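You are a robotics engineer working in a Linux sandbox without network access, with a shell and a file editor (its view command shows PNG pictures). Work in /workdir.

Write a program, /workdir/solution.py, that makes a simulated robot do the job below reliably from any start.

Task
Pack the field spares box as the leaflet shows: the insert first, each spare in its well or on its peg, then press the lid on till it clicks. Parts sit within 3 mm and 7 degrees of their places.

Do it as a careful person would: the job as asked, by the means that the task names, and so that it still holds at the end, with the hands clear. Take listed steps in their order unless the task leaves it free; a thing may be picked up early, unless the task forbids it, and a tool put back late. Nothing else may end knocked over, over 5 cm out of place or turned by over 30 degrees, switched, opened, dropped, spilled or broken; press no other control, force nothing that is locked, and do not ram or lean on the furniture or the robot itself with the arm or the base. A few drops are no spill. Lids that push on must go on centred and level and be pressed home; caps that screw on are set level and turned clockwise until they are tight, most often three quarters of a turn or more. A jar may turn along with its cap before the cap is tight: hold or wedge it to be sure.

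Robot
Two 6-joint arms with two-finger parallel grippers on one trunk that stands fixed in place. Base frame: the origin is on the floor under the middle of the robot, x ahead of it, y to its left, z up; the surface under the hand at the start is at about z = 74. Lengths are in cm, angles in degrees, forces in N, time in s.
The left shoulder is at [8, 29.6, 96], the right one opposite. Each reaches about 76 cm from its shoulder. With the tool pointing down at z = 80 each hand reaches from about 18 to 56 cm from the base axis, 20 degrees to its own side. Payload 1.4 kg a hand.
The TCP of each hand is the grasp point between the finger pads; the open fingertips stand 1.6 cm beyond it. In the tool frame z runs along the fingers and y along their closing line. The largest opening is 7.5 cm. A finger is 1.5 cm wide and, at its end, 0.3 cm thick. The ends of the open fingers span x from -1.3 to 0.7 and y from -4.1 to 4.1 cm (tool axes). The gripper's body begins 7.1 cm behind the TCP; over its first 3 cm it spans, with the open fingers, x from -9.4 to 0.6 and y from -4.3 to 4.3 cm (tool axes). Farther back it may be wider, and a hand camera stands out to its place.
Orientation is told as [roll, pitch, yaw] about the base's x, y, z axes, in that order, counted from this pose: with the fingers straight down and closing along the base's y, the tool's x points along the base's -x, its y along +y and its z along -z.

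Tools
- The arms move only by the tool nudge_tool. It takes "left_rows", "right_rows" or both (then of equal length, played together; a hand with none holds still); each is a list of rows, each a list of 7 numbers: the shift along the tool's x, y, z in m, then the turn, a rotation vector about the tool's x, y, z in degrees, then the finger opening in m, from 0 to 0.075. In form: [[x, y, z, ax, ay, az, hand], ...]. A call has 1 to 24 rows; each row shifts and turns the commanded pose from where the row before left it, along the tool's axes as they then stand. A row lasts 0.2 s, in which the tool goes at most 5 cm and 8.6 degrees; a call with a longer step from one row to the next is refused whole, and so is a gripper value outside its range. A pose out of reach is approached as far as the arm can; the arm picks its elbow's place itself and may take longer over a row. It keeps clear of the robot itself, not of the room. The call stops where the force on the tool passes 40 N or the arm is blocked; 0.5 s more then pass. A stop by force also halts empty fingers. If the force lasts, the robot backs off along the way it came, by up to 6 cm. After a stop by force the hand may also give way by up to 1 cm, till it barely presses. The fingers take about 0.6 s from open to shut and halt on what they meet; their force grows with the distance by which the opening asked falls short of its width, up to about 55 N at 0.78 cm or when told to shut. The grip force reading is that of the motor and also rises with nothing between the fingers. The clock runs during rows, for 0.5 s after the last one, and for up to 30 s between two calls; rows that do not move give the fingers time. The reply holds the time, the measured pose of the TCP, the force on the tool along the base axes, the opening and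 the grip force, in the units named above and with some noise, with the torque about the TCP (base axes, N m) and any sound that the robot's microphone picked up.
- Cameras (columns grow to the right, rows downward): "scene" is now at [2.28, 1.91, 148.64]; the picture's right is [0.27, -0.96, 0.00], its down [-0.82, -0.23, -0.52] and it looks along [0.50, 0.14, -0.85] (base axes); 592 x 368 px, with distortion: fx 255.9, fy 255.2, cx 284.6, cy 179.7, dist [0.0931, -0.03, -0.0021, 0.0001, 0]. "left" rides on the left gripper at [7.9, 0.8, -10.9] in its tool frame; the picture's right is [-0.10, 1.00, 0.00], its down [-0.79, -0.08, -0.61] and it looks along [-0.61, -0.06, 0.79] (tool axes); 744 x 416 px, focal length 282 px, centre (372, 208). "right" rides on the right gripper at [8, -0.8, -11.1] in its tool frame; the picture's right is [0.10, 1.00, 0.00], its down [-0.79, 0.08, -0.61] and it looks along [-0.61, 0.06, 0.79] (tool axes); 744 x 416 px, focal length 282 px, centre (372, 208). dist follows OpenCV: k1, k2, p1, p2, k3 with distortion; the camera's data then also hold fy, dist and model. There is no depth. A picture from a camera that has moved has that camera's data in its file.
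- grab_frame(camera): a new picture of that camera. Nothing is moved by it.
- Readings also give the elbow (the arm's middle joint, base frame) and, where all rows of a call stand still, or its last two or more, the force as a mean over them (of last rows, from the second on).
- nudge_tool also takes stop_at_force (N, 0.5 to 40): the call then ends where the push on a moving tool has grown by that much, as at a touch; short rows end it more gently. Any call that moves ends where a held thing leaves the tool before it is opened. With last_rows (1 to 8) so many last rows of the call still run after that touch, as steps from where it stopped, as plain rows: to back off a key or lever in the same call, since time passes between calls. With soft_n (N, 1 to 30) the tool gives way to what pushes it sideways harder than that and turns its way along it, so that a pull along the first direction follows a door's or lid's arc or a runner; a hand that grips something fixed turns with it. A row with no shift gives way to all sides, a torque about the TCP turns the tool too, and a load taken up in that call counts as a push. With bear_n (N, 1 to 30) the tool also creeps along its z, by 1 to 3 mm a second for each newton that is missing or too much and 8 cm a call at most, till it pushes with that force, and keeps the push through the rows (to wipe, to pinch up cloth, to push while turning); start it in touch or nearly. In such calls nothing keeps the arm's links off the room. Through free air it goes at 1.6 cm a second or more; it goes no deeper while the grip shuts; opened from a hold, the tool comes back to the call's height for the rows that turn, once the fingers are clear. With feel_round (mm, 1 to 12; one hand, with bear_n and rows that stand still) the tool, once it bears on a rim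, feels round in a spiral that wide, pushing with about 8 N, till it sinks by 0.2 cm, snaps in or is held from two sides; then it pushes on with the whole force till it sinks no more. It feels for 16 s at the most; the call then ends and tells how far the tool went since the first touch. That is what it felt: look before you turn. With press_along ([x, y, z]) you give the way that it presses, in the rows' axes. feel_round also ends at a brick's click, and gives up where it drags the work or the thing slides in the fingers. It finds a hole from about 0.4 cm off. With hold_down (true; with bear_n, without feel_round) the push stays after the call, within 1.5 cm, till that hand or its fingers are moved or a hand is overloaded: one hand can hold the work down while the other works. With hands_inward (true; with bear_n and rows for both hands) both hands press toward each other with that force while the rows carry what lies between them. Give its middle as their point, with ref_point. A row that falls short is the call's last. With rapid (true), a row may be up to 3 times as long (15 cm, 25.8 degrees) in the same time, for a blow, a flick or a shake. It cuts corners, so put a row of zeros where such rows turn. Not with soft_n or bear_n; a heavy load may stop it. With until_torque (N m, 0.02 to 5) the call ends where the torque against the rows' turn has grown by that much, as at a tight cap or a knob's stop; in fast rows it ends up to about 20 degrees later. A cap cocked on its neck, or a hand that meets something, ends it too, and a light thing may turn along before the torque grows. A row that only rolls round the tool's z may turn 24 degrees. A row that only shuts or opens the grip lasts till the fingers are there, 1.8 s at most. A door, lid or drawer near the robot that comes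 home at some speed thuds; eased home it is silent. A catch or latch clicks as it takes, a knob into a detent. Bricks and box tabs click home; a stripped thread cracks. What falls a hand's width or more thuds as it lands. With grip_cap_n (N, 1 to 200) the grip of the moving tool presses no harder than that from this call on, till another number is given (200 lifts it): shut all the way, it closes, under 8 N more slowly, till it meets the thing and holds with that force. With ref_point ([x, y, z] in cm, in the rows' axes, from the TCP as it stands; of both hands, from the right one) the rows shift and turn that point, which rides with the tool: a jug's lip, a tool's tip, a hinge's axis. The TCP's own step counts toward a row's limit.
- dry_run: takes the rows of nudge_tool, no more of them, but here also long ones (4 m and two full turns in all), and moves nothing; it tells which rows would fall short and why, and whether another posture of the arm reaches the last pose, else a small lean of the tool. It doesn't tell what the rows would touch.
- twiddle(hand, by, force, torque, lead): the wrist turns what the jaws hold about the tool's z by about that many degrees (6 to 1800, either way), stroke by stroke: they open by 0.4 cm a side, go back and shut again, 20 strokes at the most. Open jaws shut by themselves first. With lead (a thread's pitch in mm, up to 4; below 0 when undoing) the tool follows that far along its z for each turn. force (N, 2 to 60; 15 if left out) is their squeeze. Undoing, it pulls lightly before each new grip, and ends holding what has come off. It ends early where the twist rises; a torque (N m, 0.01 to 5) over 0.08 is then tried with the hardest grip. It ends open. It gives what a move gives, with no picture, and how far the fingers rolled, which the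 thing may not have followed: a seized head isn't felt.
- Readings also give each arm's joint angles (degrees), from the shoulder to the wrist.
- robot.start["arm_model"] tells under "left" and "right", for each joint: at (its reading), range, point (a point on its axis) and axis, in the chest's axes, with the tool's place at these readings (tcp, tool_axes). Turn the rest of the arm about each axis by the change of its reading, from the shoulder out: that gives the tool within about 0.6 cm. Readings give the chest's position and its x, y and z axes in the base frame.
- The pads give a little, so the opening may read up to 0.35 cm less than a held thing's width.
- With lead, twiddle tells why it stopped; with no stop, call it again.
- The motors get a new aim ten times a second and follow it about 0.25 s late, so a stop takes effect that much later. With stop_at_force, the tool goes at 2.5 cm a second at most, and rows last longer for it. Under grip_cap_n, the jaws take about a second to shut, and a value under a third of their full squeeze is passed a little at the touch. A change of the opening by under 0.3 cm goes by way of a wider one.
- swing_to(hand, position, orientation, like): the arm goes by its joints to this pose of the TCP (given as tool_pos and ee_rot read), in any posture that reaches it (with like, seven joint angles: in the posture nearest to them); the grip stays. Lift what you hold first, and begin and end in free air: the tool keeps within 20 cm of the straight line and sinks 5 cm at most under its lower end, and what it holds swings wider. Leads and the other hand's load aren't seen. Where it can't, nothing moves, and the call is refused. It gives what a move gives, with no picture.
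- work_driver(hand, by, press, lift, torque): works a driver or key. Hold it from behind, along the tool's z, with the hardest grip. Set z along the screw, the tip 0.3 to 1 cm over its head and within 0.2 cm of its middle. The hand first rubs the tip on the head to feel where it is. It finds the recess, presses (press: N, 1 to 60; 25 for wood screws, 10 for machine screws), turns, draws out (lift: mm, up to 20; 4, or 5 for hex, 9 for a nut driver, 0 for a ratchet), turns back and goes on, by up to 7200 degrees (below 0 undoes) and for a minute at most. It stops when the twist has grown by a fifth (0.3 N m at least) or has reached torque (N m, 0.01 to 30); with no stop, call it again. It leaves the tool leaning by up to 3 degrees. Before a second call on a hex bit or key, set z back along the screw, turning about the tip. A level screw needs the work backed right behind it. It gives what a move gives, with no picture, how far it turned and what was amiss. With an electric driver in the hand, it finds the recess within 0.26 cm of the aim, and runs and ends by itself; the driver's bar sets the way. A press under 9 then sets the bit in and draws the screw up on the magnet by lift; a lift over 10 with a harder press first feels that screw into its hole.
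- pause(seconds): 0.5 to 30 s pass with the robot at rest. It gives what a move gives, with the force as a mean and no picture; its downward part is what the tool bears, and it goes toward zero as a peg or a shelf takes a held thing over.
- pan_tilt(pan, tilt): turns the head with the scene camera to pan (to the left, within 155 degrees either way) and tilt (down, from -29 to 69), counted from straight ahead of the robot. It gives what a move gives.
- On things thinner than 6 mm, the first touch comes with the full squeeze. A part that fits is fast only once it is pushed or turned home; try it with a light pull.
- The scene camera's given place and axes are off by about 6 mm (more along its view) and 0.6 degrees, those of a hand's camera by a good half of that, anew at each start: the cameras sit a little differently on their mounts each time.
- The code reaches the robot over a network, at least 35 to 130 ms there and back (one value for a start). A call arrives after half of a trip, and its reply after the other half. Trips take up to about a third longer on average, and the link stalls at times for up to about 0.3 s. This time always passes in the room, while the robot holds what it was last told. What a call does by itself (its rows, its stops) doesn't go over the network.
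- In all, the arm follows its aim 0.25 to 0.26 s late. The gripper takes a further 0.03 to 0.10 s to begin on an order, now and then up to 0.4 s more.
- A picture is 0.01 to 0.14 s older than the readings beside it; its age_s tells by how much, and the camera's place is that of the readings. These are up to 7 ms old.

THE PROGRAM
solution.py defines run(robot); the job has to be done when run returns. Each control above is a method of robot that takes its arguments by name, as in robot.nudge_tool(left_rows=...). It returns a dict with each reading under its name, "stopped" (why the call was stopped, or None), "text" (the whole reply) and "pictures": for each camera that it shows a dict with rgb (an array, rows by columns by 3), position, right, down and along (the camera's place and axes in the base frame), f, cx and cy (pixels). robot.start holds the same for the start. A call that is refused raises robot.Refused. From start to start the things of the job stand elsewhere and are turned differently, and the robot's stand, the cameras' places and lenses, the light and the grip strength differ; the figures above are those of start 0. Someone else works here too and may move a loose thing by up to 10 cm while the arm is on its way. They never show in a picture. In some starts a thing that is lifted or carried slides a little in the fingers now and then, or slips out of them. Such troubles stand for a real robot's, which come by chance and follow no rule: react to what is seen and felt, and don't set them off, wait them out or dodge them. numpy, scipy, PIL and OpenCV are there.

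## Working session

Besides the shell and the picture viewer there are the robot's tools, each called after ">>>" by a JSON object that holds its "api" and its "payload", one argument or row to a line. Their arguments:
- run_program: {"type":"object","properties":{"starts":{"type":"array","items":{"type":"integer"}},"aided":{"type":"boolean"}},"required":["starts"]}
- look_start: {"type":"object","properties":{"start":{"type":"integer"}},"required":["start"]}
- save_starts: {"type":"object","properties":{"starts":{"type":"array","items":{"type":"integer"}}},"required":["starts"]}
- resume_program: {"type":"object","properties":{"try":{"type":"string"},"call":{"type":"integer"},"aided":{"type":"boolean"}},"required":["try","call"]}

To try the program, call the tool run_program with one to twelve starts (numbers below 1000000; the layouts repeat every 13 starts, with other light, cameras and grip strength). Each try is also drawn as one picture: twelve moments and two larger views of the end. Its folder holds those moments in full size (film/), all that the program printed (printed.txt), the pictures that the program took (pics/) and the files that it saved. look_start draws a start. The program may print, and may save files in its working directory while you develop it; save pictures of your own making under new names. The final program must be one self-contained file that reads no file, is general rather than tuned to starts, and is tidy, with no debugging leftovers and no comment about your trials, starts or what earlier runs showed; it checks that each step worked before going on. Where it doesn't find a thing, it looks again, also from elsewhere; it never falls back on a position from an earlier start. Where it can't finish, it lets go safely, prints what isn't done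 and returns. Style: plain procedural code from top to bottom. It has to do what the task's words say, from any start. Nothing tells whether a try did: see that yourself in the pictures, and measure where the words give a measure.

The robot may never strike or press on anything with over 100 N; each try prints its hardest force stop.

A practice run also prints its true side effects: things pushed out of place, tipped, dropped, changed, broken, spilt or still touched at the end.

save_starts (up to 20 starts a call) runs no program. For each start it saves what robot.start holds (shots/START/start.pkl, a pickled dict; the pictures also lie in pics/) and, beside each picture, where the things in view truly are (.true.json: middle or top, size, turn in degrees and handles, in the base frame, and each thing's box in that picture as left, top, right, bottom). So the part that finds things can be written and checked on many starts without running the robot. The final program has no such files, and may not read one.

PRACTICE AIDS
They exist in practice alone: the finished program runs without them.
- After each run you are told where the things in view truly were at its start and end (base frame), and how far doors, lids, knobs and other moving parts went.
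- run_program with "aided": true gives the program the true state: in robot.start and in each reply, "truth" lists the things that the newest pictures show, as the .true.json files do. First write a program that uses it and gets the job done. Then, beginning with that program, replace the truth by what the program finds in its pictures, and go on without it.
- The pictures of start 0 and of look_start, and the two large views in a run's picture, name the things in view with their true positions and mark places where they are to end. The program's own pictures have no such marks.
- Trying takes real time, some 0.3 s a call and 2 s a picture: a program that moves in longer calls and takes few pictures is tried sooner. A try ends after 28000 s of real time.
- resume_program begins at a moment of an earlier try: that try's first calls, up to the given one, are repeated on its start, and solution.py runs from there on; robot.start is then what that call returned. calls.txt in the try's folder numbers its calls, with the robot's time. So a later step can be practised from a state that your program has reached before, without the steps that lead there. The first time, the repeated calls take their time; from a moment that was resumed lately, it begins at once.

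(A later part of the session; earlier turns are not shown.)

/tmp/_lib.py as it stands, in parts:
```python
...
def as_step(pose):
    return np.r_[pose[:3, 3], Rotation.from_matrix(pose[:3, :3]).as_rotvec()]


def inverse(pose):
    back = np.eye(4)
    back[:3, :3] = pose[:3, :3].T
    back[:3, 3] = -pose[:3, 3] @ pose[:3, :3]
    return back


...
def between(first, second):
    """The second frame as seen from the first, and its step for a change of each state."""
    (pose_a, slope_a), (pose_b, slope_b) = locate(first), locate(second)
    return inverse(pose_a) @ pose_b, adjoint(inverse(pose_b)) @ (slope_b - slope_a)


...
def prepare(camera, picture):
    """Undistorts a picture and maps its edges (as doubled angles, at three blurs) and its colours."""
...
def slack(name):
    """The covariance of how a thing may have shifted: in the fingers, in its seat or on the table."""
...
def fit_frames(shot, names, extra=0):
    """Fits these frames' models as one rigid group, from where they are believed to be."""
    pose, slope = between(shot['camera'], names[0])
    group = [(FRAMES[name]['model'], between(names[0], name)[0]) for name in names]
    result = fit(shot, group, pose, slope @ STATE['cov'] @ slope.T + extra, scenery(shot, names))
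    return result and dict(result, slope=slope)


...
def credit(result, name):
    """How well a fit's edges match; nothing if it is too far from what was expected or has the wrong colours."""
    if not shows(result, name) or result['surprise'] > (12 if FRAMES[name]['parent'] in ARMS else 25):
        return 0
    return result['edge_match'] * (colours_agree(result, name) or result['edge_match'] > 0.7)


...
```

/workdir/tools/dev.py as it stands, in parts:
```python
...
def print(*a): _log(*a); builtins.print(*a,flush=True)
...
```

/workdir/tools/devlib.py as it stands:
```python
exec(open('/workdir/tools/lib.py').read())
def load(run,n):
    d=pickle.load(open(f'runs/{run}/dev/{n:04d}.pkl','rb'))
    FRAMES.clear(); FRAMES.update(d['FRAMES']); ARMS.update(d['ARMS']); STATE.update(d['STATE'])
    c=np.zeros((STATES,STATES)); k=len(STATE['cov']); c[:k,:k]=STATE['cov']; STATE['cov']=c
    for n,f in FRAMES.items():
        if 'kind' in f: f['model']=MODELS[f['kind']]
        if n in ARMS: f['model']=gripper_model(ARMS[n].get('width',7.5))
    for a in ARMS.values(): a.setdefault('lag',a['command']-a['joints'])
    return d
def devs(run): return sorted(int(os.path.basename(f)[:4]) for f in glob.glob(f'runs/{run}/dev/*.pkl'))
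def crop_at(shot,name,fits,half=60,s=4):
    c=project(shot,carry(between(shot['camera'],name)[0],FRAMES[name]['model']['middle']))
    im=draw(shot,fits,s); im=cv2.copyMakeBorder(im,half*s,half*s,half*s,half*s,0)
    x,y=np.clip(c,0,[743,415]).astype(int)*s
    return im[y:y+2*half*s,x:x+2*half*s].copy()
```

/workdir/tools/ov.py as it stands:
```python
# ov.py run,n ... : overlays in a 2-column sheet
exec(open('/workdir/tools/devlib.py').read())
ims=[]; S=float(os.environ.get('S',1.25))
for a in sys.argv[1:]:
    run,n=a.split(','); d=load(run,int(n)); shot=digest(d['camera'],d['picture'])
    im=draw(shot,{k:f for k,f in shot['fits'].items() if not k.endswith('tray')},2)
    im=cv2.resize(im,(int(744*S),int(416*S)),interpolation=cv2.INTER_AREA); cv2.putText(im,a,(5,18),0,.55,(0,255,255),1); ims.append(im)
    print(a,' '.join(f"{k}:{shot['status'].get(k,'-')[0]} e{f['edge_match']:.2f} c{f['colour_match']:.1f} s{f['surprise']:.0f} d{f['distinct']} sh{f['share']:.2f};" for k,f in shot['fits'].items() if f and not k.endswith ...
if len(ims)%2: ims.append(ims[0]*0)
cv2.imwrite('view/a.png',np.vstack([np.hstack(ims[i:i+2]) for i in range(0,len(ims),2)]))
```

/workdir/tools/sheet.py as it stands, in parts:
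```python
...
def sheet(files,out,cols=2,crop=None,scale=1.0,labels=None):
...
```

```bash
cd /workdir; export OMP_NUM_THREADS=1 OPENBLAS_NUM_THREADS=1; python3 tools/ov.py 037_start116,641 037_start116,645 037_start116,658 037_start116,672; python3 - <<'E'
import pickle,numpy as np
L=pickle.load(open('/workdir/runs/037_start116/calls.pkl','rb'))
for n,k,kw,r,c in L:
    if 636<=n<=686:
        t=[(x['centre'],x['yaw'],x['tilt']) for x in (r.get('truth') or []) if x['name']=='long cover nut']
        print(n,k,len(kw.get('left_rows',[])),r.get('clock'),r.get('left_tool_pos'),r.get('left_ee_rot'),r.get('left_grip_width'),r.get('left_gripper_force'),t if k=='grab_frame' else '')
E
```

```text
037_start116,641 box:s e0.96 c1.0 s1 d126 sh0.52; insert:s e0.87 c1.0 s9 d48 sh0.14; reel:h e0.92 c1.0 s1 d13 sh0.18; pot:h e0.98 c0.9 s1 d21 sh0.35; oil:s e0.80 c0.9 s0 d38 sh0.61; sprocket:s e0.86 c0.8 s2 d21 sh1.00; nut 2:s e0.90 c1.0 s4 d50 sh0.72;
037_start116,645 box:s e0.86 c1.0 s7 d53 sh0.20; insert:h e0.89 c0.9 s5 d28 sh0.10; pot:s e0.89 c1.0 s14 d43 sh0.47; sprocket:s e0.96 c0.9 s4 d44 sh1.00; nut 1:s e0.84 c1.0 s1 d41 sh0.54; nut 2:m e0.14 c0.9 s1 d48 sh0.67;
037_start116,658 sprocket:s e0.81 c0.8 s3 d31 sh0.92; nut 2:m e0.19 c0.6 s1 d48 sh0.67;
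037_start116,672 sprocket:s e0.82 c0.8 s1 d30 sh0.95; nut 2:m e0.17 c0.6 s1 d48 sh0.67;
636 nudge_tool 1 729.1 [41.37, 1.78, 75.6] [2.7, -27.2, -7.0] 4.0 0.0 
637 nudge_tool 1 729.9 [41.84, 1.6, 75.88] [2.3, -27.7, -6.5] 4.0 0.2 
638 nudge_tool 2 732.2 [41.88, 1.57, 75.92] [2.2, -27.8, -6.5] 1.72 20.7 
639 nudge_tool 5 733.8 [42.06, 1.62, 80.49] [2.0, -28.0, -6.6] 1.72 20.6 
640 nudge_tool 5 735.4 [42.14, 1.66, 84.97] [2.0, -28.0, -6.6] 1.72 20.6 
641 grab_frame 0 None None None None None [([41.9, 0.8, 83.8], -81.0, 0), ([50.9, 21.9, 76.7], -178.0, 0)]
642 nudge_tool 24 741.6 [48.5, 16.49, 86.11] [-8.0, -16.6, -81.9] 1.59 21.7 
643 nudge_tool 8 743.9 [50.23, 18.9, 85.33] [-5.6, -27.7, -99.8] 1.59 21.1 
644 swing_to 0 744.7 [50.3, 18.86, 85.33] [-5.3, -27.9, -100.2] 1.59 21.8 
645 grab_frame 0 None None None None None [([50.2, 18.1, 84.1], -164.0, 2), ([50.9, 21.9, 76.7], -178.0, 0)]
646 grab_frame 0 None None None None None [([50.2, 18.1, 84.1], -164.0, 2), ([50.9, 21.9, 76.7], -178.0, 0)]
647 swing_to 0 746.7 [50.23, 18.69, 85.31] [-5.3, -27.9, -100.4] 1.59 21.8 
648 swing_to 0 747.5 [50.23, 18.68, 85.31] [-5.3, -27.9, -100.4] 1.59 21.0 
649 nudge_tool 0 748.8 [50.22, 18.68, 85.31] [-5.3, -27.9, -100.4] 1.59 22.0 
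650 nudge_tool 0 749.8 [50.22, 18.68, 85.31] [-5.3, -27.9, -100.4] 1.59 21.7 
651 nudge_tool 24 755.3 [21.93, 46.82, 96.48] [1.8, -0.6, 25.8] 1.59 21.4 
652 swing_to 0 756.1 [21.92, 46.83, 96.47] [1.9, -0.6, 26.2] 1.59 21.7 
653 pan_tilt 0 757.2 [21.91, 46.83, 96.46] [1.9, -0.6, 26.2] 1.59 21.9 
654 grab_frame 0 None None None None None [([21.5, 47.7, 94.9], -37.0, 22), ([50.9, 21.9, 76.7], -178.0, 0)]
655 nudge_tool 24 767.7 [37.57, 20.96, 88.19] [-0.4, -16.1, -28.4] 1.59 21.1 
656 nudge_tool 14 771.1 [30.99, 2.56, 84.62] [-1.9, -24.7, -57.2] 1.59 21.6 
657 swing_to 0 771.9 [31.05, 2.52, 84.59] [-1.9, -24.9, -57.2] 1.59 21.3 
658 grab_frame 0 None None None None None [([30.8, 1.3, 83.5], -120.0, 1), ([50.9, 21.9, 76.7], -178.0, 0)]
659 grab_frame 0 None None None None None [([30.8, 1.3, 83.5], -120.0, 1), ([50.9, 21.9, 76.7], -178.0, 0)]
660 swing_to 0 773.6 [31.14, 2.6, 84.6] [-1.8, -24.9, -57.1] 1.59 21.3 
661 swing_to 0 774.4 [31.12, 2.57, 84.6] [-1.8, -24.9, -57.1] 1.59 21.5 
662 nudge_tool 0 775.6 [31.12, 2.57, 84.6] [-1.8, -24.9, -57.1] 1.59 21.3 
663 nudge_tool 0 776.6 [31.12, 2.57, 84.61] [-1.8, -24.9, -57.1] 1.59 21.5 
664 nudge_tool 24 782.2 [33.75, 36.55, 91.95] [1.2, -8.6, -2.8] 1.59 20.9 
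665 nudge_tool 14 785.6 [21.69, 46.63, 96.26] [1.7, 0.1, 25.4] 1.59 21.5 
666 swing_to 0 786.4 [21.67, 46.61, 96.44] [1.7, 0.1, 25.3] 1.59 21.4 
667 pan_tilt 0 787.5 [21.65, 46.61, 96.46] [1.7, 0.2, 25.3] 1.59 21.5 
668 grab_frame 0 None None None None None [([21.3, 47.5, 94.8], -38.0, 23), ([50.9, 21.9, 76.7], -178.0, 0)]
669 nudge_tool 24 798.4 [37.54, 21.07, 88.04] [-0.5, -15.7, -28.9] 1.59 22.1 
670 nudge_tool 14 802.0 [31.14, 2.61, 84.8] [-2.0, -25.1, -57.5] 1.59 21.7 
671 swing_to 0 802.8 [31.14, 2.54, 84.79] [-2.0, -25.2, -57.5] 1.59 21.7 
672 grab_frame 0 None None None None None [([30.9, 1.4, 83.7], -120.0, 1), ([50.9, 21.9, 76.7], -178.0, 0)]
673 grab_frame 0 None None None None None [([30.9, 1.4, 83.7], -120.0, 1), ([50.9, 21.9, 76.7], -178.0, 0)]
674 swing_to 0 804.5 [31.21, 2.59, 84.79] [-1.9, -25.3, -57.4] 1.59 21.8 
675 swing_to 0 805.4 [31.22, 2.59, 84.79] [-1.9, -25.3, -57.4] 1.59 21.3 
676 nudge_tool 0 806.6 [31.22, 2.58, 84.79] [-1.9, -25.3, -57.4] 1.59 21.6 
677 nudge_tool 0 807.6 [31.22, 2.58, 84.8] [-1.9, -25.3, -57.4] 1.59 21.7 
678 nudge_tool 24 813.2 [33.74, 36.93, 92.14] [1.0, -8.8, -2.8] 1.59 21.6 
679 nudge_tool 14 816.6 [21.8, 46.7, 96.4] [1.8, 0.2, 25.5] 1.59 22.0 
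680 swing_to 0 817.4 [21.73, 46.66, 96.43] [1.7, 0.4, 25.5] 1.59 21.6 
681 pan_tilt 0 818.5 [21.77, 46.66, 96.5] [1.8, 0.2, 25.5] 1.59 21.8 
682 grab_frame 0 None None None None None [([21.4, 47.6, 94.8], -38.0, 23), ([50.9, 21.9, 76.7], -178.0, 0)]
683 nudge_tool 24 826.7 [32.57, 38.51, 92.45] [1.0, -7.4, 1.4] 0.0 27.5 
684 swing_to 0 827.5 [32.6, 38.47, 92.46] [1.0, -7.4, 1.2] 0.0 27.2 
685 swing_to 0 828.4 [32.6, 38.42, 92.45] [1.0, -7.4, 1.2] 0.0 27.5 
686 nudge_tool 3 829.6 [32.6, 38.44, 92.46] [1.0, -7.4, 1.2] 0.0 27.1 
```

View /workdir/view/a.png

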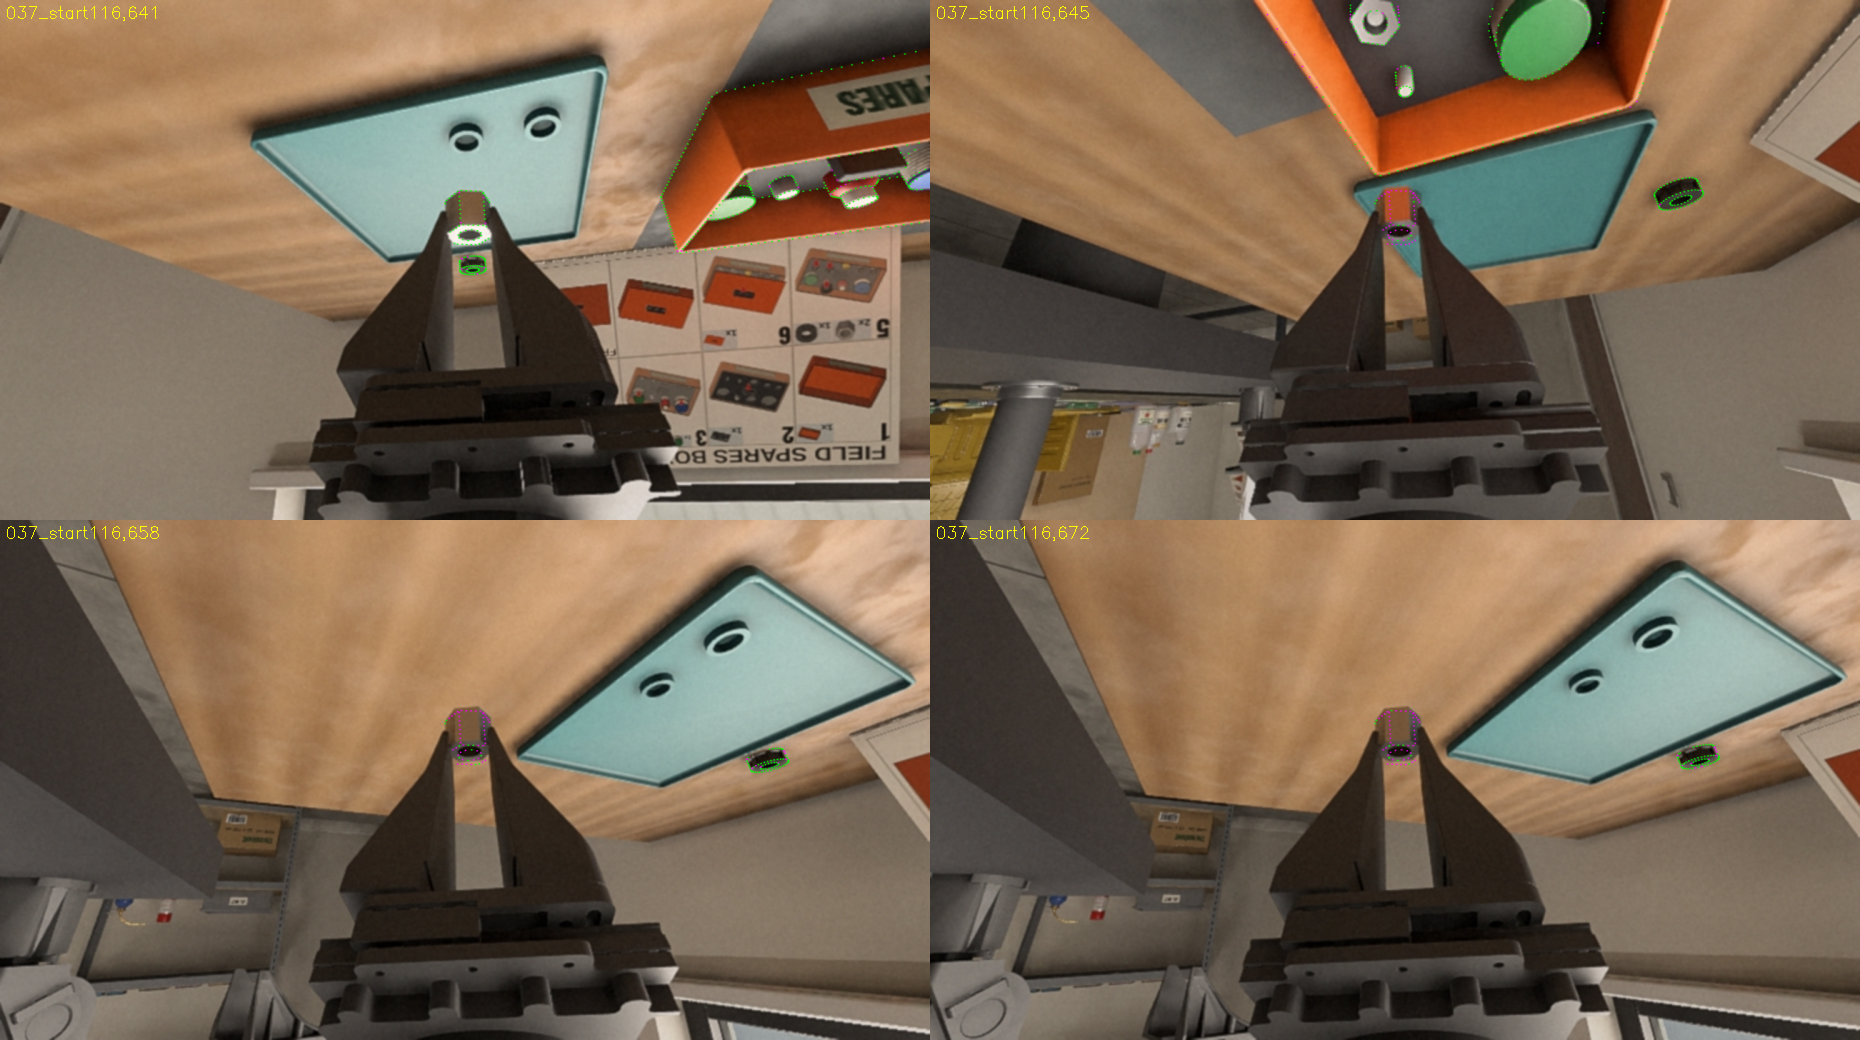

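```bash
cd /workdir; export OMP_NUM_THREADS=1 OPENBLAS_NUM_THREADS=1; cat > /tmp/t29.py <<'E'
exec(open('/workdir/tools/devlib.py').read())
ims=[];lab=[]
for run,n,name in [('037_start116',645,'nut 2'),('037_start116',658,'nut 2'),('037_start116',672,'nut 2')]:
    d=load(run,n); shot=prepare(d['camera'],d['picture']); rs=[]
    for k in range(8):
        r=fit_frames(shot,[name],slack(name)); rs.append(r)
        st=as_step(between(shot['camera'],name)[0].__class__ and inverse(between(shot['camera'],name)[0])@r['pose'])
        print(n,f"e{r['edge_match']:.2f} c{r['colour_match']:.2f} s{r['surprise']:.1f} credit {credit(r,name):.2f}",st*[10,10,10,57,57,57])
    r=max(rs,key=lambda r:r['edge_match'])
    ims.append(crop_at(shot,name,{},40,6)); ims.append(crop_at(shot,name,{name:r},40,6))
sheet(ims,'view/a.png',cols=4,scale=1,labels=['']*len(ims))
E
python3 /tmp/t29.py; grep -n -B12 -A16 "Setback" runs/037_start118/log.txt | cut -c1-220
```

```text
645 e0.90 c1.00 s27.3 credit 0.00 [-0.35  0.1  -1.38 -1.32 -0.4  10.91]
645 e0.90 c1.00 s27.1 credit 0.00 [-0.34  0.09 -1.38 -1.32 -0.4  10.88]
645 e0.90 c1.00 s27.5 credit 0.00 [-0.34  0.11 -1.38 -1.31 -0.42 10.92]
645 e0.90 c1.00 s27.0 credit 0.00 [-0.32  0.09 -1.38 -1.35 -0.42 10.86]
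645 e0.90 c1.00 s27.0 credit 0.00 [-0.33  0.1  -1.39 -1.32 -0.41 10.85]
645 e0.90 c1.00 s27.5 credit 0.00 [-0.36  0.12 -1.37 -1.32 -0.43 10.92]
645 e0.90 c1.00 s27.0 credit 0.00 [-0.35  0.12 -1.37 -1.33 -0.42 10.84]
645 e0.90 c1.00 s27.3 credit 0.00 [-0.37  0.12 -1.36 -1.35 -0.41 10.92]
658 e0.92 c1.00 s28.2 credit 0.00 [-0.41  0.19 -1.28 -1.52 -0.56 11.08]
658 e0.93 c1.00 s28.2 credit 0.00 [-0.41  0.2  -1.27 -1.54 -0.57 11.09]
658 e0.92 c1.00 s28.1 credit 0.00 [-0.43  0.22 -1.26 -1.52 -0.57 11.06]
658 e0.94 c1.00 s28.3 credit 0.00 [-0.45  0.22 -1.25 -1.51 -0.58 11.08]
658 e0.94 c1.00 s28.0 credit 0.00 [-0.39  0.17 -1.28 -1.53 -0.56 11.05]
658 e0.92 c1.00 s28.2 credit 0.00 [-0.4   0.2  -1.28 -1.52 -0.57 11.08]
658 e0.94 c1.00 s28.1 credit 0.00 [-0.42  0.19 -1.27 -1.52 -0.56 11.07]
658 e0.92 c1.00 s28.3 credit 0.00 [-0.43  0.21 -1.27 -1.51 -0.58 11.08]
672 e0.94 c1.00 s27.7 credit 0.00 [-0.48  0.22 -1.26 -1.49 -0.38 11.09]
672 e0.92 c1.00 s27.9 credit 0.00 [-0.47  0.25 -1.26 -1.4  -0.4  11.06]
672 e0.93 c1.00 s28.0 credit 0.00 [-0.46  0.24 -1.27 -1.41 -0.43 11.07]
672 e0.93 c1.00 s28.0 credit 0.00 [-0.46  0.25 -1.27 -1.4  -0.44 11.05]
672 e0.92 c1.00 s27.7 credit 0.00 [-0.47  0.25 -1.26 -1.4  -0.36 11.05]
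672 e0.93 c1.00 s27.9 credit 0.00 [-0.45  0.23 -1.28 -1.42 -0.41 11.06]
672 e0.92 c1.00 s27.8 credit 0.00 [-0.47  0.25 -1.26 -1.4  -0.41 11.04]
672 e0.93 c1.00 s28.1 credit 0.00 [-0.48  0.25 -1.26 -1.4  -0.43 11.08]
41-[84 241s] look left box:109/7 ins:99/1 pot:99/0 fil:75/0 nut:99/4
42-[87 246s] look left box:90/2 ins:99/0 oil:67/1 pri:96/1 nut:87/2 nut:99/1
43-[97 254s] inched miss 1.01 [ 1.34  0.63  3.69 -0.02  0.17  0.22] lag [-0.26 -0.23 -0.5  -0.32 -0.47  0.35] 
44-[98 254s] look left box:90/3 ins:99/0 pri:97/1 nut:87/1 nut:99/4
45-[98 254s] lined miss 1.44 [1.71 0.99 3.81 0.07 0.33 0.17] lag [-0.26 -0.23 -0.5  -0.32 -0.47  0.35] 
46-[108 262s] inched miss 0.40 [ 1.95 -0.39  7.51  0.03 -0.09  0.08] lag [-0.31 -1.18 -0.08 -0.34 -0.52  0.33] 
47-[109 262s] look left box:90/0 ins:99/0 oil:77/1 pri:96/0 nut:76/0 nut:99/0
48-[109 262s] lined miss 0.45 [ 2.03 -0.42  7.92 -0.03 -0.03  0.11] lag [-0.3  -1.17 -0.08 -0.34 -0.52  0.33] 
49-[109 262s] CHECKPOINT hover
50-[118 270s] dipped miss 2.29 [-2.71  1.18 -2.48  0.34  1.28  0.14] lag [-0.27  2.22 -0.68 -0.22 -0.49  0.33] F [-4.0, 0.9, 0.5] 
51-[120 273s] look left box:80/1 ins?!:28/0 pri:96/0 nut:85/1 nut:99/0
52-[121 273s] look left box:80/1 ins?!:28/0 pri:97/0 nut:85/0 nut:99/1
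53:Setback with the insert: it is not in the fingers as it should be
54-[132 290s] look scene box:89/2 lid:86/11 ins:69/1 ree:69/0 pot:69/1 oil:67/0 fil:44/0 fil:57/0 pri:76/0 spr:88/0 nut:69/0 nut:69/0
55-[135 298s] look left box:99/0 ins:99/4 ree:99/7
56-[142 306s] release 1.9999999999999996
57-[145 309s] creep -0.03 -0.03
58-[146 310s] creep -0.04 -0.08
59-[147 310s] creep -0.06 -0.08
60-[148 311s] creep 0.00 -0.03
61-[149 312s] creep 0.01 0.40
62-[150 313s] creep 0.06 0.68
63-[151 314s] creep 0.08 1.10
64-[152 314s] creep 0.11 1.44
65-[153 315s] creep 0.12 1.75
66-[154 316s] creep -0.01 2.08
67-[156 318s] look left lef:80/0 box:99/1 lid:98/16 ins:99/1 ree:99/8
68-[156 318s] rests [ 2.04 -3.36  0.14  0.01 -0.06  0.43] true [50.7, 44.4] z74.4 yaw-90.0 tilt0 | est [51.51 43.92 74.41] yaw-90.0 tilt0.1
69-[156 318s] ===== insert left 8 90 cost 3.0 open 5.6 [51.51 43.92 74.41] -> box [54.68 14.7  74.44]
```

View /workdir/view/a.png

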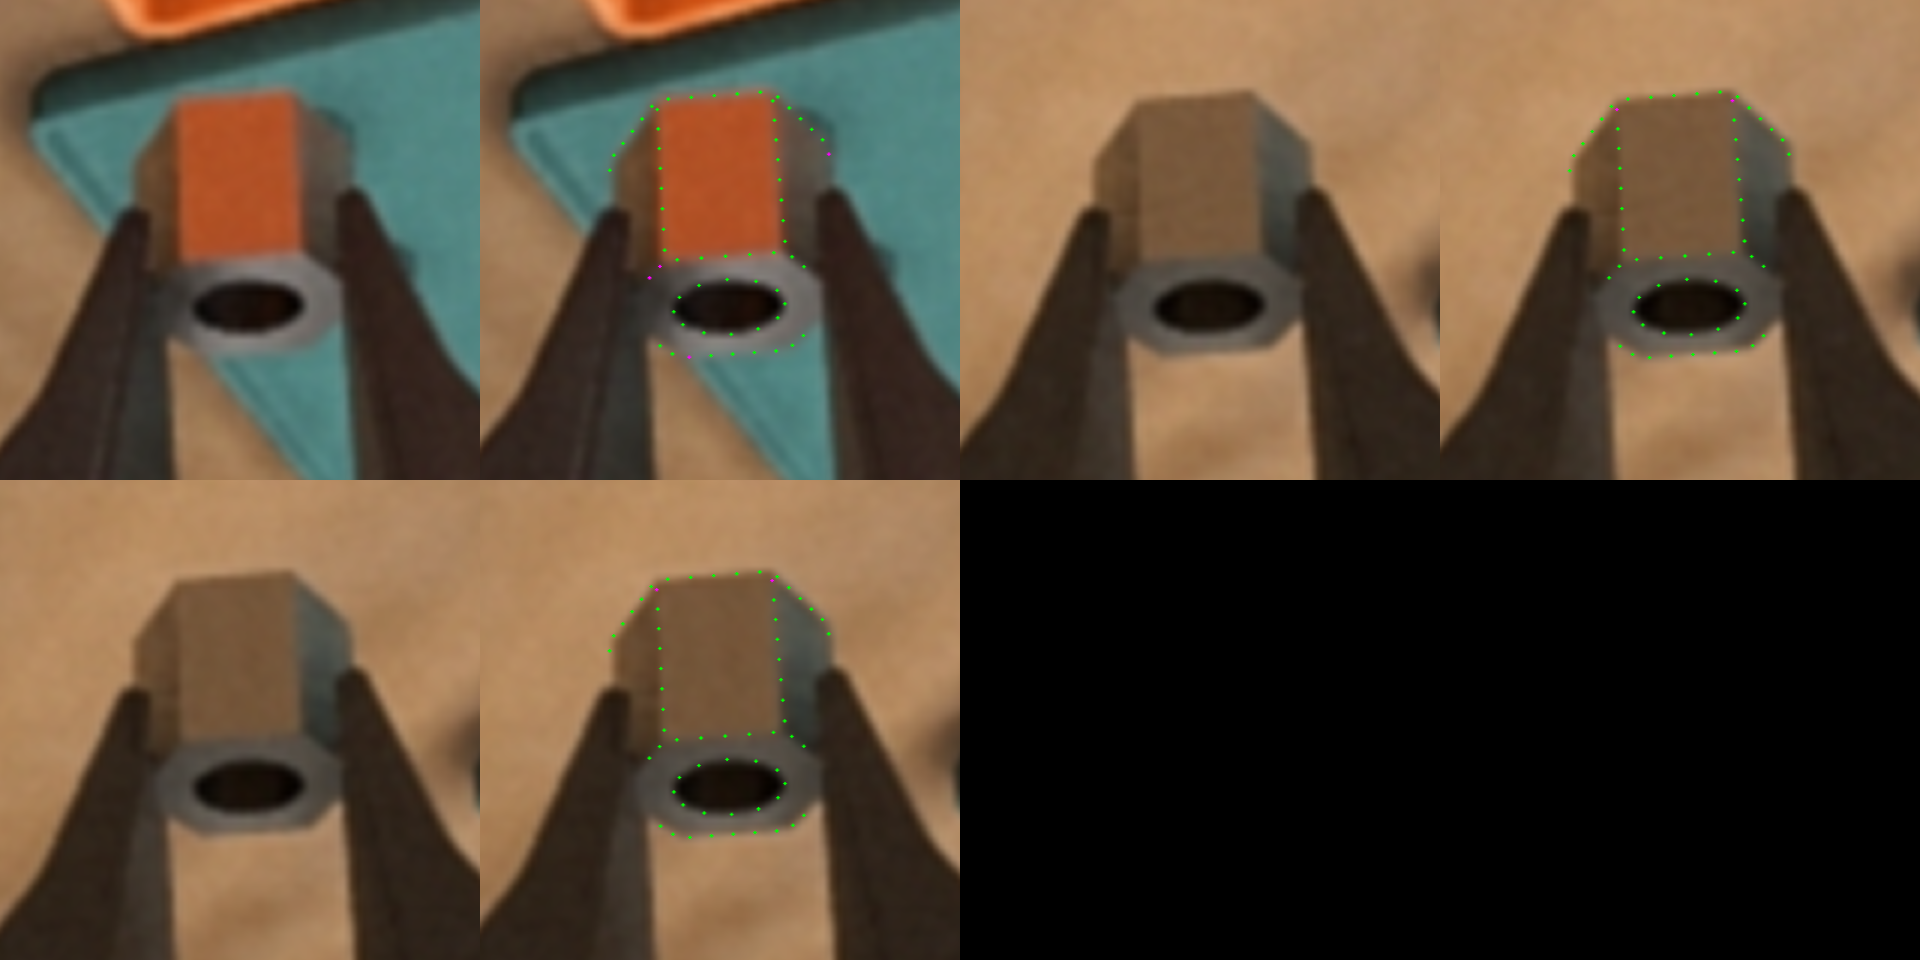

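```bash
cd /workdir; export OMP_NUM_THREADS=1 OPENBLAS_NUM_THREADS=1; python3 tools/ov.py 037_start118,109 037_start118,120; cat > /tmp/t29.py <<'E'
exec(open('/workdir/tools/devlib.py').read())
for run,n,name in [('037_start118',120,'insert'),('037_start118',121,'insert')]:
    d=load(run,n); shot=prepare(d['camera'],d['picture']); rs=[]
    print([(t['name'],t['centre'],t['yaw'],t['tilt'],t['foot_top_z']) for t in d['truth'] if 'insert' in t['name'] or 'spares box'==t['name'][-10:]])
    for k in (1,1,1,4,4,4,.25,.25,.25):
        r=fit_frames(shot,[name],k*slack(name)); rs.append(r)
        st=as_step(inverse(between(shot['camera'],name)[0])@r['pose'])
        print(n,k,f"e{r['edge_match']:.2f} c{r['colour_match']:.2f} s{r['surprise']:.1f} credit {credit(r,name):.2f}",st*[10,10,10,57,57,57])
E
python3 /tmp/t29.py; sed -n 22,41p runs/037_start118/log.txt | cut -c1-200
```

```text
037_start118,109 box:s e0.86 c0.0 s0 d59 sh0.21; insert:s e0.88 c0.9 s0 d366 sh0.85; oil:s e0.71 c0.7 s1 d17 sh0.51; primer:s e0.85 c0.6 s0 d17 sh0.81; nut 1:s e0.73 c0.6 s0 d22 sh1.00; nut 2:s e0.86 c0.9 s0 d24 sh0.64;
037_start118,120 box:s e0.80 c0.0 s1 d125 sh0.43; insert:m e0.20 c0.8 s0 d282 sh0.67; oil:h e0.50 c0.5 s0 d7 sh0.17; primer:s e0.88 c0.6 s0 d18 sh0.82; sprocket:h e0.14 c0.9 s1 d13 sh0.24; nut 1:s e0.79 c0.5 s1 d25 sh1.00; nut 2:s e0.88 c0.9 s0 d38 sh1.00;
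[('field spares box', [54.1, 15.2, 76.9], 177.0, 0, [74.0, 79.8]), ('moulded insert', [54.0, 15.3, 80.5], 177.0, 7, [77.3, 83.8])]
120 1 e0.37 c1.00 s7.0 credit 0.37 [ 1.16  2.56  0.49  3.1  -2.88  0.92]
120 1 e0.31 c0.85 s2.1 credit 0.31 [ 0.15 -1.25  2.98 -0.57 -1.06  1.58]
120 1 e0.90 c0.98 s48.2 credit 0.00 [ 3.16 -0.75  2.19 -0.44 -6.56 -1.05]
120 4 e0.91 c0.98 s12.1 credit 0.00 [ 3.17 -0.75  2.19 -0.44 -6.56 -1.06]
120 4 e0.91 c0.98 s12.1 credit 0.00 [ 3.17 -0.75  2.19 -0.44 -6.56 -1.06]
120 4 e0.90 c0.98 s12.1 credit 0.00 [ 3.17 -0.75  2.19 -0.44 -6.56 -1.06]
120 0.25 e0.25 c0.85 s1.9 credit 0.25 [ 0.24 -0.11  2.13  1.41 -0.64  1.24]
120 0.25 e0.30 c0.85 s3.1 credit 0.30 [ 0.23 -1.05  2.85 -0.47 -0.84  1.64]
120 0.25 e0.32 c0.93 s3.3 credit 0.32 [ 0.3  -0.01  1.96  0.71 -1.01  1.85]
[('field spares box', [54.1, 15.2, 76.9], 177.0, 0, [74.0, 79.8]), ('moulded insert', [54.0, 15.3, 80.5], 177.0, 7, [77.3, 83.8])]
121 1 e0.33 c0.90 s3.1 credit 0.33 [ 0.68  3.9  -0.4   4.5  -1.87  1.49]
121 1 e0.34 c0.89 s3.4 credit 0.34 [ 0.74  1.38  1.96  2.82 -2.08  1.47]
121 1 e0.36 c0.90 s6.6 credit 0.36 [ 1.02  2.4   1.54  3.9  -2.78  1.12]
121 4 e0.91 c0.99 s12.2 credit 0.00 [ 3.17 -0.75  2.19 -0.44 -6.58 -1.06]
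121 4 e0.49 c1.00 s5.7 credit 0.49 [ 2.17  0.73  1.65  1.37 -4.83 -0.  ]
121 4 e0.91 c0.99 s12.2 credit 0.00 [ 3.18 -0.75  2.19 -0.45 -6.57 -1.06]
121 0.25 e0.30 c0.76 s2.9 credit 0.30 [ 0.09 -0.82  3.04  0.04 -0.52  1.86]
121 0.25 e0.29 c0.95 s2.7 credit 0.29 [ 0.12 -0.33  2.48  0.5  -0.59  1.95]
121 0.25 e0.28 c0.76 s3.3 credit 0.28 [ 0.15 -0.79  2.71  0.34 -0.71  2.07]
[40 124s] look left lef:80/0 box:65/7 pot:99/4 fil:76/7 pri:97/0 spr:99/1 nut:99/4
[43 135s] look left lef:80/0 box:76/1 ree:95/6 fil:76/3 nut:96/2
[50 157s] look right rig:80/1 box:99/3 oil:89/0 fil:79/0 spr:98/1 nut:89/0
[53 167s] look right rig:90/0 box:89/0 lid:98/5 ins:89/2 ree:79/1 pot:89/3 oil:89/0 fil:67/0 fil:78/0 pri:86/0 nut:79/0
[56 181s] look right rig:90/0 box:99/7 pot:99/1 oil:89/2 fil:88/1 pri:87/0 spr:97/1
[59 193s] look right rig:80/1 box:99/2 pot:98/0 pri:87/3
[62 206s] look right rig:80/0 box:89/2 lid:109/2 ins:99/2 pot:98/2
[62 206s] FOUND nut 2 1.26 true [70.6, 2.7] z74.0 yaw-105.0 tilt0 | est [71.08  1.99 74.  ] yaw9.3 tilt0.0
[62 206s] CHECKPOINT surveyed
[62 206s] ===== insert left 16 90 cost 2.6 open 5.6 [51.85 44.13 74.4 ] -> box [54.72 14.69 74.45]
[68 221s] look left lef:90/0 box:99/2 lid:97/2 ins:99/9 ree:99/1
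[70 224s] look left lef:80/0 box:99/1 lid:98/1 ins:99/2 ree:99/1
[73 226s] look left lef:90/0 box:109/3 lid:97/2 ins:99/6
[74 228s] grasp [ 0.22  0.75  0.75 -0.01  0.13 -0.04] true [51.0, 44.5] z74.4 yaw-90.0 tilt0 | est [51.85 44.12 74.41] yaw-90.5 tilt0.0
[75 229s] gripped 3.36 3.35 53.4
[79 234s] look left box:99/5 ins:99/1 ree:99/1
[79 234s] lifted [ 0.04 -0.24  0.43  0.01 -0.01 -0.02] true [51.1, 44.6] z83.3 yaw-90.0 tilt1 | est [51.95 44.17 83.36] yaw-90.5 tilt0.7
[79 234s] CHECKPOINT held
[82 239s] look left ins:99/1 oil:89/3 pri:97/1
[84 241s] look left box:109/7 ins:99/1 pot:99/0 fil:75/0 nut:99/4
```

View /workdir/view/a.png

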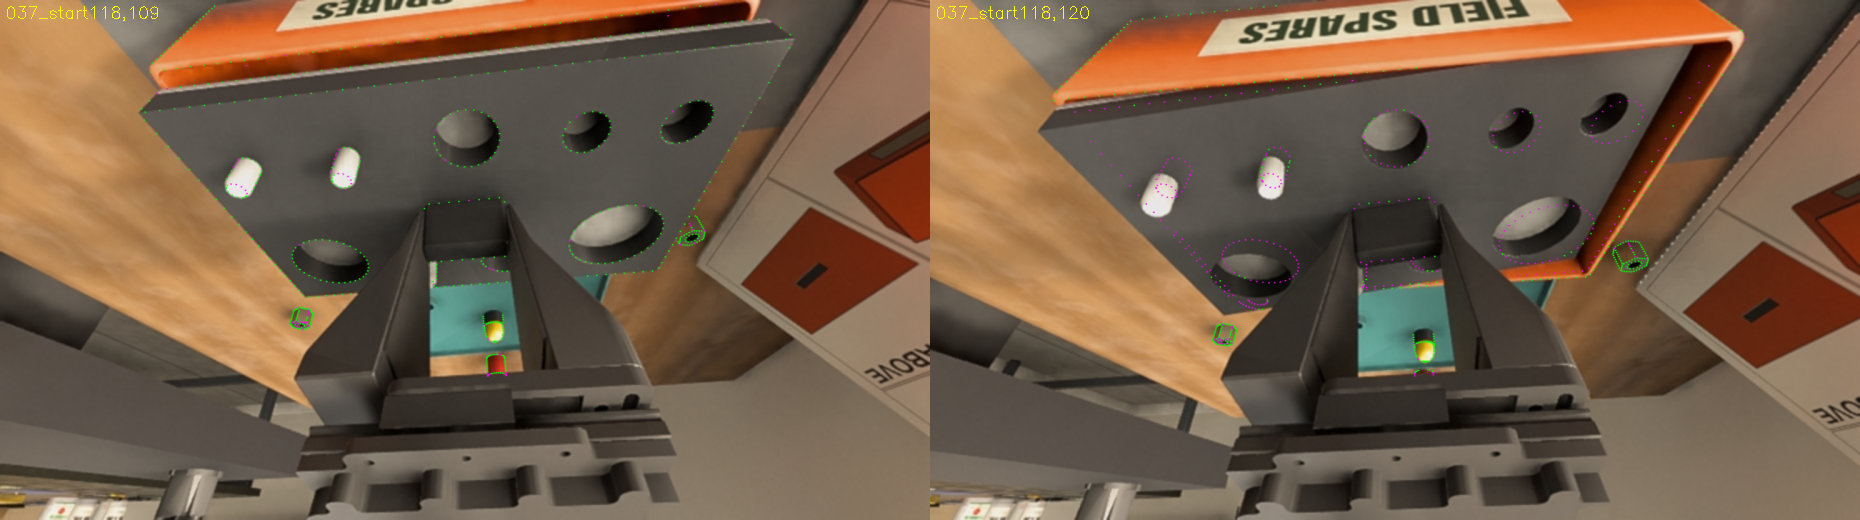

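```bash
cd /workdir; python3 - <<'E'
import glob,re
for f in sorted(glob.glob('runs/029*/log.txt')+glob.glob('runs/03[237]*/log.txt')):
    name=None;o=[]
    for l in open(f):
        if '=====' in l: name=l.split('===== ')[1].split()[0]
        if name in('insert','lid') and ('dipped' in l or 'pushed' in l):
            v=re.findall(r'\[([-\d\. ]+)\]',l)[0].split()
            o.append(f"{name[0]}{'D' if 'dipped' in l else 'P'}({float(v[0]):.1f},{float(v[1]):.1f},z{float(v[2]):.1f} t{float(v[3]):.1f},{float(v[4]):.1f})")
    print(f[5:17],*o)
E
```

```text
032_start26/ iD(-0.5,0.6,z-3.4 t0.1,0.8) iP(1.2,0.1,z-0.3 t0.1,0.1) lD(0.4,0.4,z-4.3 t0.1,0.6)
032_start27/ iD(-1.9,1.3,z-1.7 t0.3,0.9) iD(-1.6,-0.8,z-6.5 t0.4,1.1) iP(1.3,-0.2,z0.3 t0.1,0.3) lD(0.2,-0.1,z-3.7 t-0.1,0.9)
032_start29/ iD(-0.7,0.3,z-3.1 t0.5,1.1) iP(1.6,-0.1,z0.8 t0.6,0.6) lD(-0.1,-0.7,z-4.2 t0.1,0.8)
032_start30/ iD(-2.0,0.2,z-4.0 t-0.0,1.7) iP(-2.0,-0.4,z2.9 t-0.2,1.4) lD(-0.6,-0.3,z-3.7 t0.2,1.2)
032_start31/ iD(-1.2,0.3,z-3.1 t0.6,1.1) iP(1.0,-0.1,z1.5 t0.3,0.3) lD(-0.5,-0.9,z-3.7 t0.4,1.1)
032_start32/ iD(-0.4,0.2,z-3.4 t0.0,0.8) iP(1.4,-1.1,z1.0 t-0.0,0.2) lD(-0.1,0.1,z-3.8 t0.1,0.7)
032_start33/ iD(-1.7,-0.6,z-3.7 t0.2,1.0) iP(2.0,-0.2,z0.7 t-0.0,-0.1) lD(-0.1,-0.7,z-3.0 t0.4,0.7)
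032_start34/ iD(-2.5,-0.8,z0.2 t0.2,0.9) iD(-1.6,-0.3,z-4.4 t0.3,0.9) iP(0.8,-1.3,z0.5 t-0.1,0.2) lD(1.4,-0.6,z-3.5 t0.2,0.8)
032_start35/ iD(-1.9,0.1,z-5.9 t0.4,1.1) iP(1.3,-1.0,z0.8 t0.1,0.5) lD(-0.4,0.7,z-3.9 t0.1,0.7)
032_start36/ iD(-0.9,0.8,z-4.1 t0.8,1.2) iP(2.0,-1.0,z1.4 t0.5,0.6) lD(-0.7,0.2,z-3.8 t0.2,1.0)
032_start37/ iD(-0.9,-0.5,z-3.0 t0.6,1.0) iP(1.6,-0.9,z1.4 t0.3,1.1) lD(0.0,-0.8,z-3.9 t0.5,1.0)
032_start38/ iD(1.4,-1.5,z1.0 t-0.2,0.5) iD(-1.5,-0.3,z-5.3 t-0.1,1.1) iP(0.0,-0.6,z0.3 t-0.1,0.4) lD(1.1,0.0,z-5.0 t-0.1,0.7)
033_start39/ iD(-1.2,-0.5,z-3.6 t0.1,0.8) iP(0.9,-0.1,z-0.2 t0.1,0.1) lD(0.5,0.9,z-4.2 t0.0,0.6)
033_start40/ iD(-3.9,0.3,z-9.1 t0.7,1.7) iP(1.4,-0.4,z1.3 t0.5,0.9) lD(-0.3,-0.3,z-4.0 t0.1,0.9)
033_start41/ iD(-1.3,0.7,z-6.0 t0.5,1.2) iP(0.8,-0.2,z-0.0 t0.3,0.6) lD(0.3,-0.3,z-4.6 t0.2,0.7)
033_start42/ iD(-2.2,0.5,z-4.8 t0.5,1.3) iP(1.7,0.1,z0.9 t0.3,0.4) lD(-0.4,-0.2,z-4.4 t0.2,1.0)
033_start43/ iD(-2.1,-0.0,z-5.0 t0.0,1.6) iP(0.8,-1.0,z2.4 t0.1,1.1) lD(-1.2,-0.2,z-3.9 t0.2,1.1)
033_start44/ iD(1.0,-0.1,z1.3 t0.2,0.2) iD(2.6,-0.3,z1.5 t0.2,0.4) iD(4.4,-0.0,z2.9 t0.5,1.0) iD(1.6,0.1,z1.1 t0.3,0.4) iD(-3.2,0.2,z-3.2 t0.6,1.1) iP(-2.0,-0.8,z2.7 t0.8,0.9) lD(-0.5,-0.8,z-3.6 t0.1,0.8)
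033_start45/ iD(-1.3,0.5,z-5.7 t0.1,1.0) iP(1.8,-0.2,z1.9 t-0.3,0.1) lD(1.0,-0.0,z-3.9 t0.3,0.4)
033_start46/ iD(2.6,-1.6,z2.2 t-0.1,0.1) iD(-1.3,-0.7,z-3.9 t0.0,0.9) iP(1.4,-0.8,z0.2 t-0.1,0.1) lD(0.4,-0.7,z-3.4 t0.2,0.6)
033_start47/ iD(2.2,-0.1,z0.4 t0.1,0.2) iD(-1.6,0.4,z-7.2 t0.4,1.2) iP(1.1,-1.1,z0.1 t0.1,0.3) lD(0.3,-0.1,z-4.2 t0.4,0.5)
033_start48/ iD(-2.1,0.4,z-4.5 t0.4,1.2) iP(1.2,-1.2,z1.0 t0.3,0.5) lD(-0.9,0.2,z-4.9 t0.1,0.8)
033_start49/ iD(-1.4,0.3,z-3.0 t0.6,1.0) iP(0.9,-0.2,z1.2 t0.3,0.6) lD(0.1,-0.0,z-3.4 t0.3,1.1)
033_start50/ iD(-1.1,0.7,z-3.9 t0.7,1.0) iP(2.0,-0.5,z1.5 t0.4,0.7) lD(-0.1,-0.5,z-4.3 t0.7,0.8)
037_start103 iD(-1.9,0.2,z-4.5 t0.4,0.9) iP(0.8,-0.7,z0.2 t0.2,0.6) lD(-0.1,-1.3,z-4.0 t0.1,0.8)
037_start110 iD(-1.0,-0.3,z-4.0 t0.3,0.8) iP(1.1,-1.3,z1.6 t0.1,0.2) lD(-0.0,-0.1,z-3.5 t0.1,0.9)
037_start112 iD(-2.5,0.4,z-6.5 t0.5,1.3) iP(1.2,-1.0,z0.2 t0.1,0.4) lD(0.2,-0.8,z-4.2 t0.5,0.6)
037_start113 iD(-2.2,0.5,z-5.2 t0.3,1.2) iP(2.0,-0.9,z0.6 t0.1,0.3)
037_start114 iD(-1.6,1.4,z-3.4 t0.8,1.0) iP(-0.1,-1.0,z2.5 t0.4,0.4) lD(0.0,-0.2,z-4.1 t-0.1,0.9)
037_start115 iD(-2.0,1.3,z-5.5 t0.6,1.4) iP(1.9,0.2,z1.2 t0.4,0.8) lD(-0.4,-0.2,z-4.5 t0.5,0.8)
037_start116 iD(-1.4,-0.4,z-3.2 t0.4,1.0) iP(0.4,0.3,z0.3 t-0.0,0.2)
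037_start117 iD(-2.1,0.7,z-6.5 t0.2,1.3) iP(1.1,0.6,z0.4 t0.2,0.8) lD(0.8,-0.1,z-4.4 t-0.0,0.6)
037_start118 iD(-2.7,1.2,z-2.5 t0.3,1.3) iD(4.1,-1.3,z0.4 t0.2,-0.1) iD(-2.2,1.3,z-5.6 t0.3,1.2) iP(1.1,0.9,z0.6 t0.3,0.7) lD(0.6,-0.8,z-4.4 t0.1,0.8)
037_start119 iD(-1.8,0.4,z-4.9 t0.4,0.8) iP(0.7,-0.8,z0.2 t0.3,0.4) lD(0.2,-0.1,z-4.3 t0.3,0.8)
```

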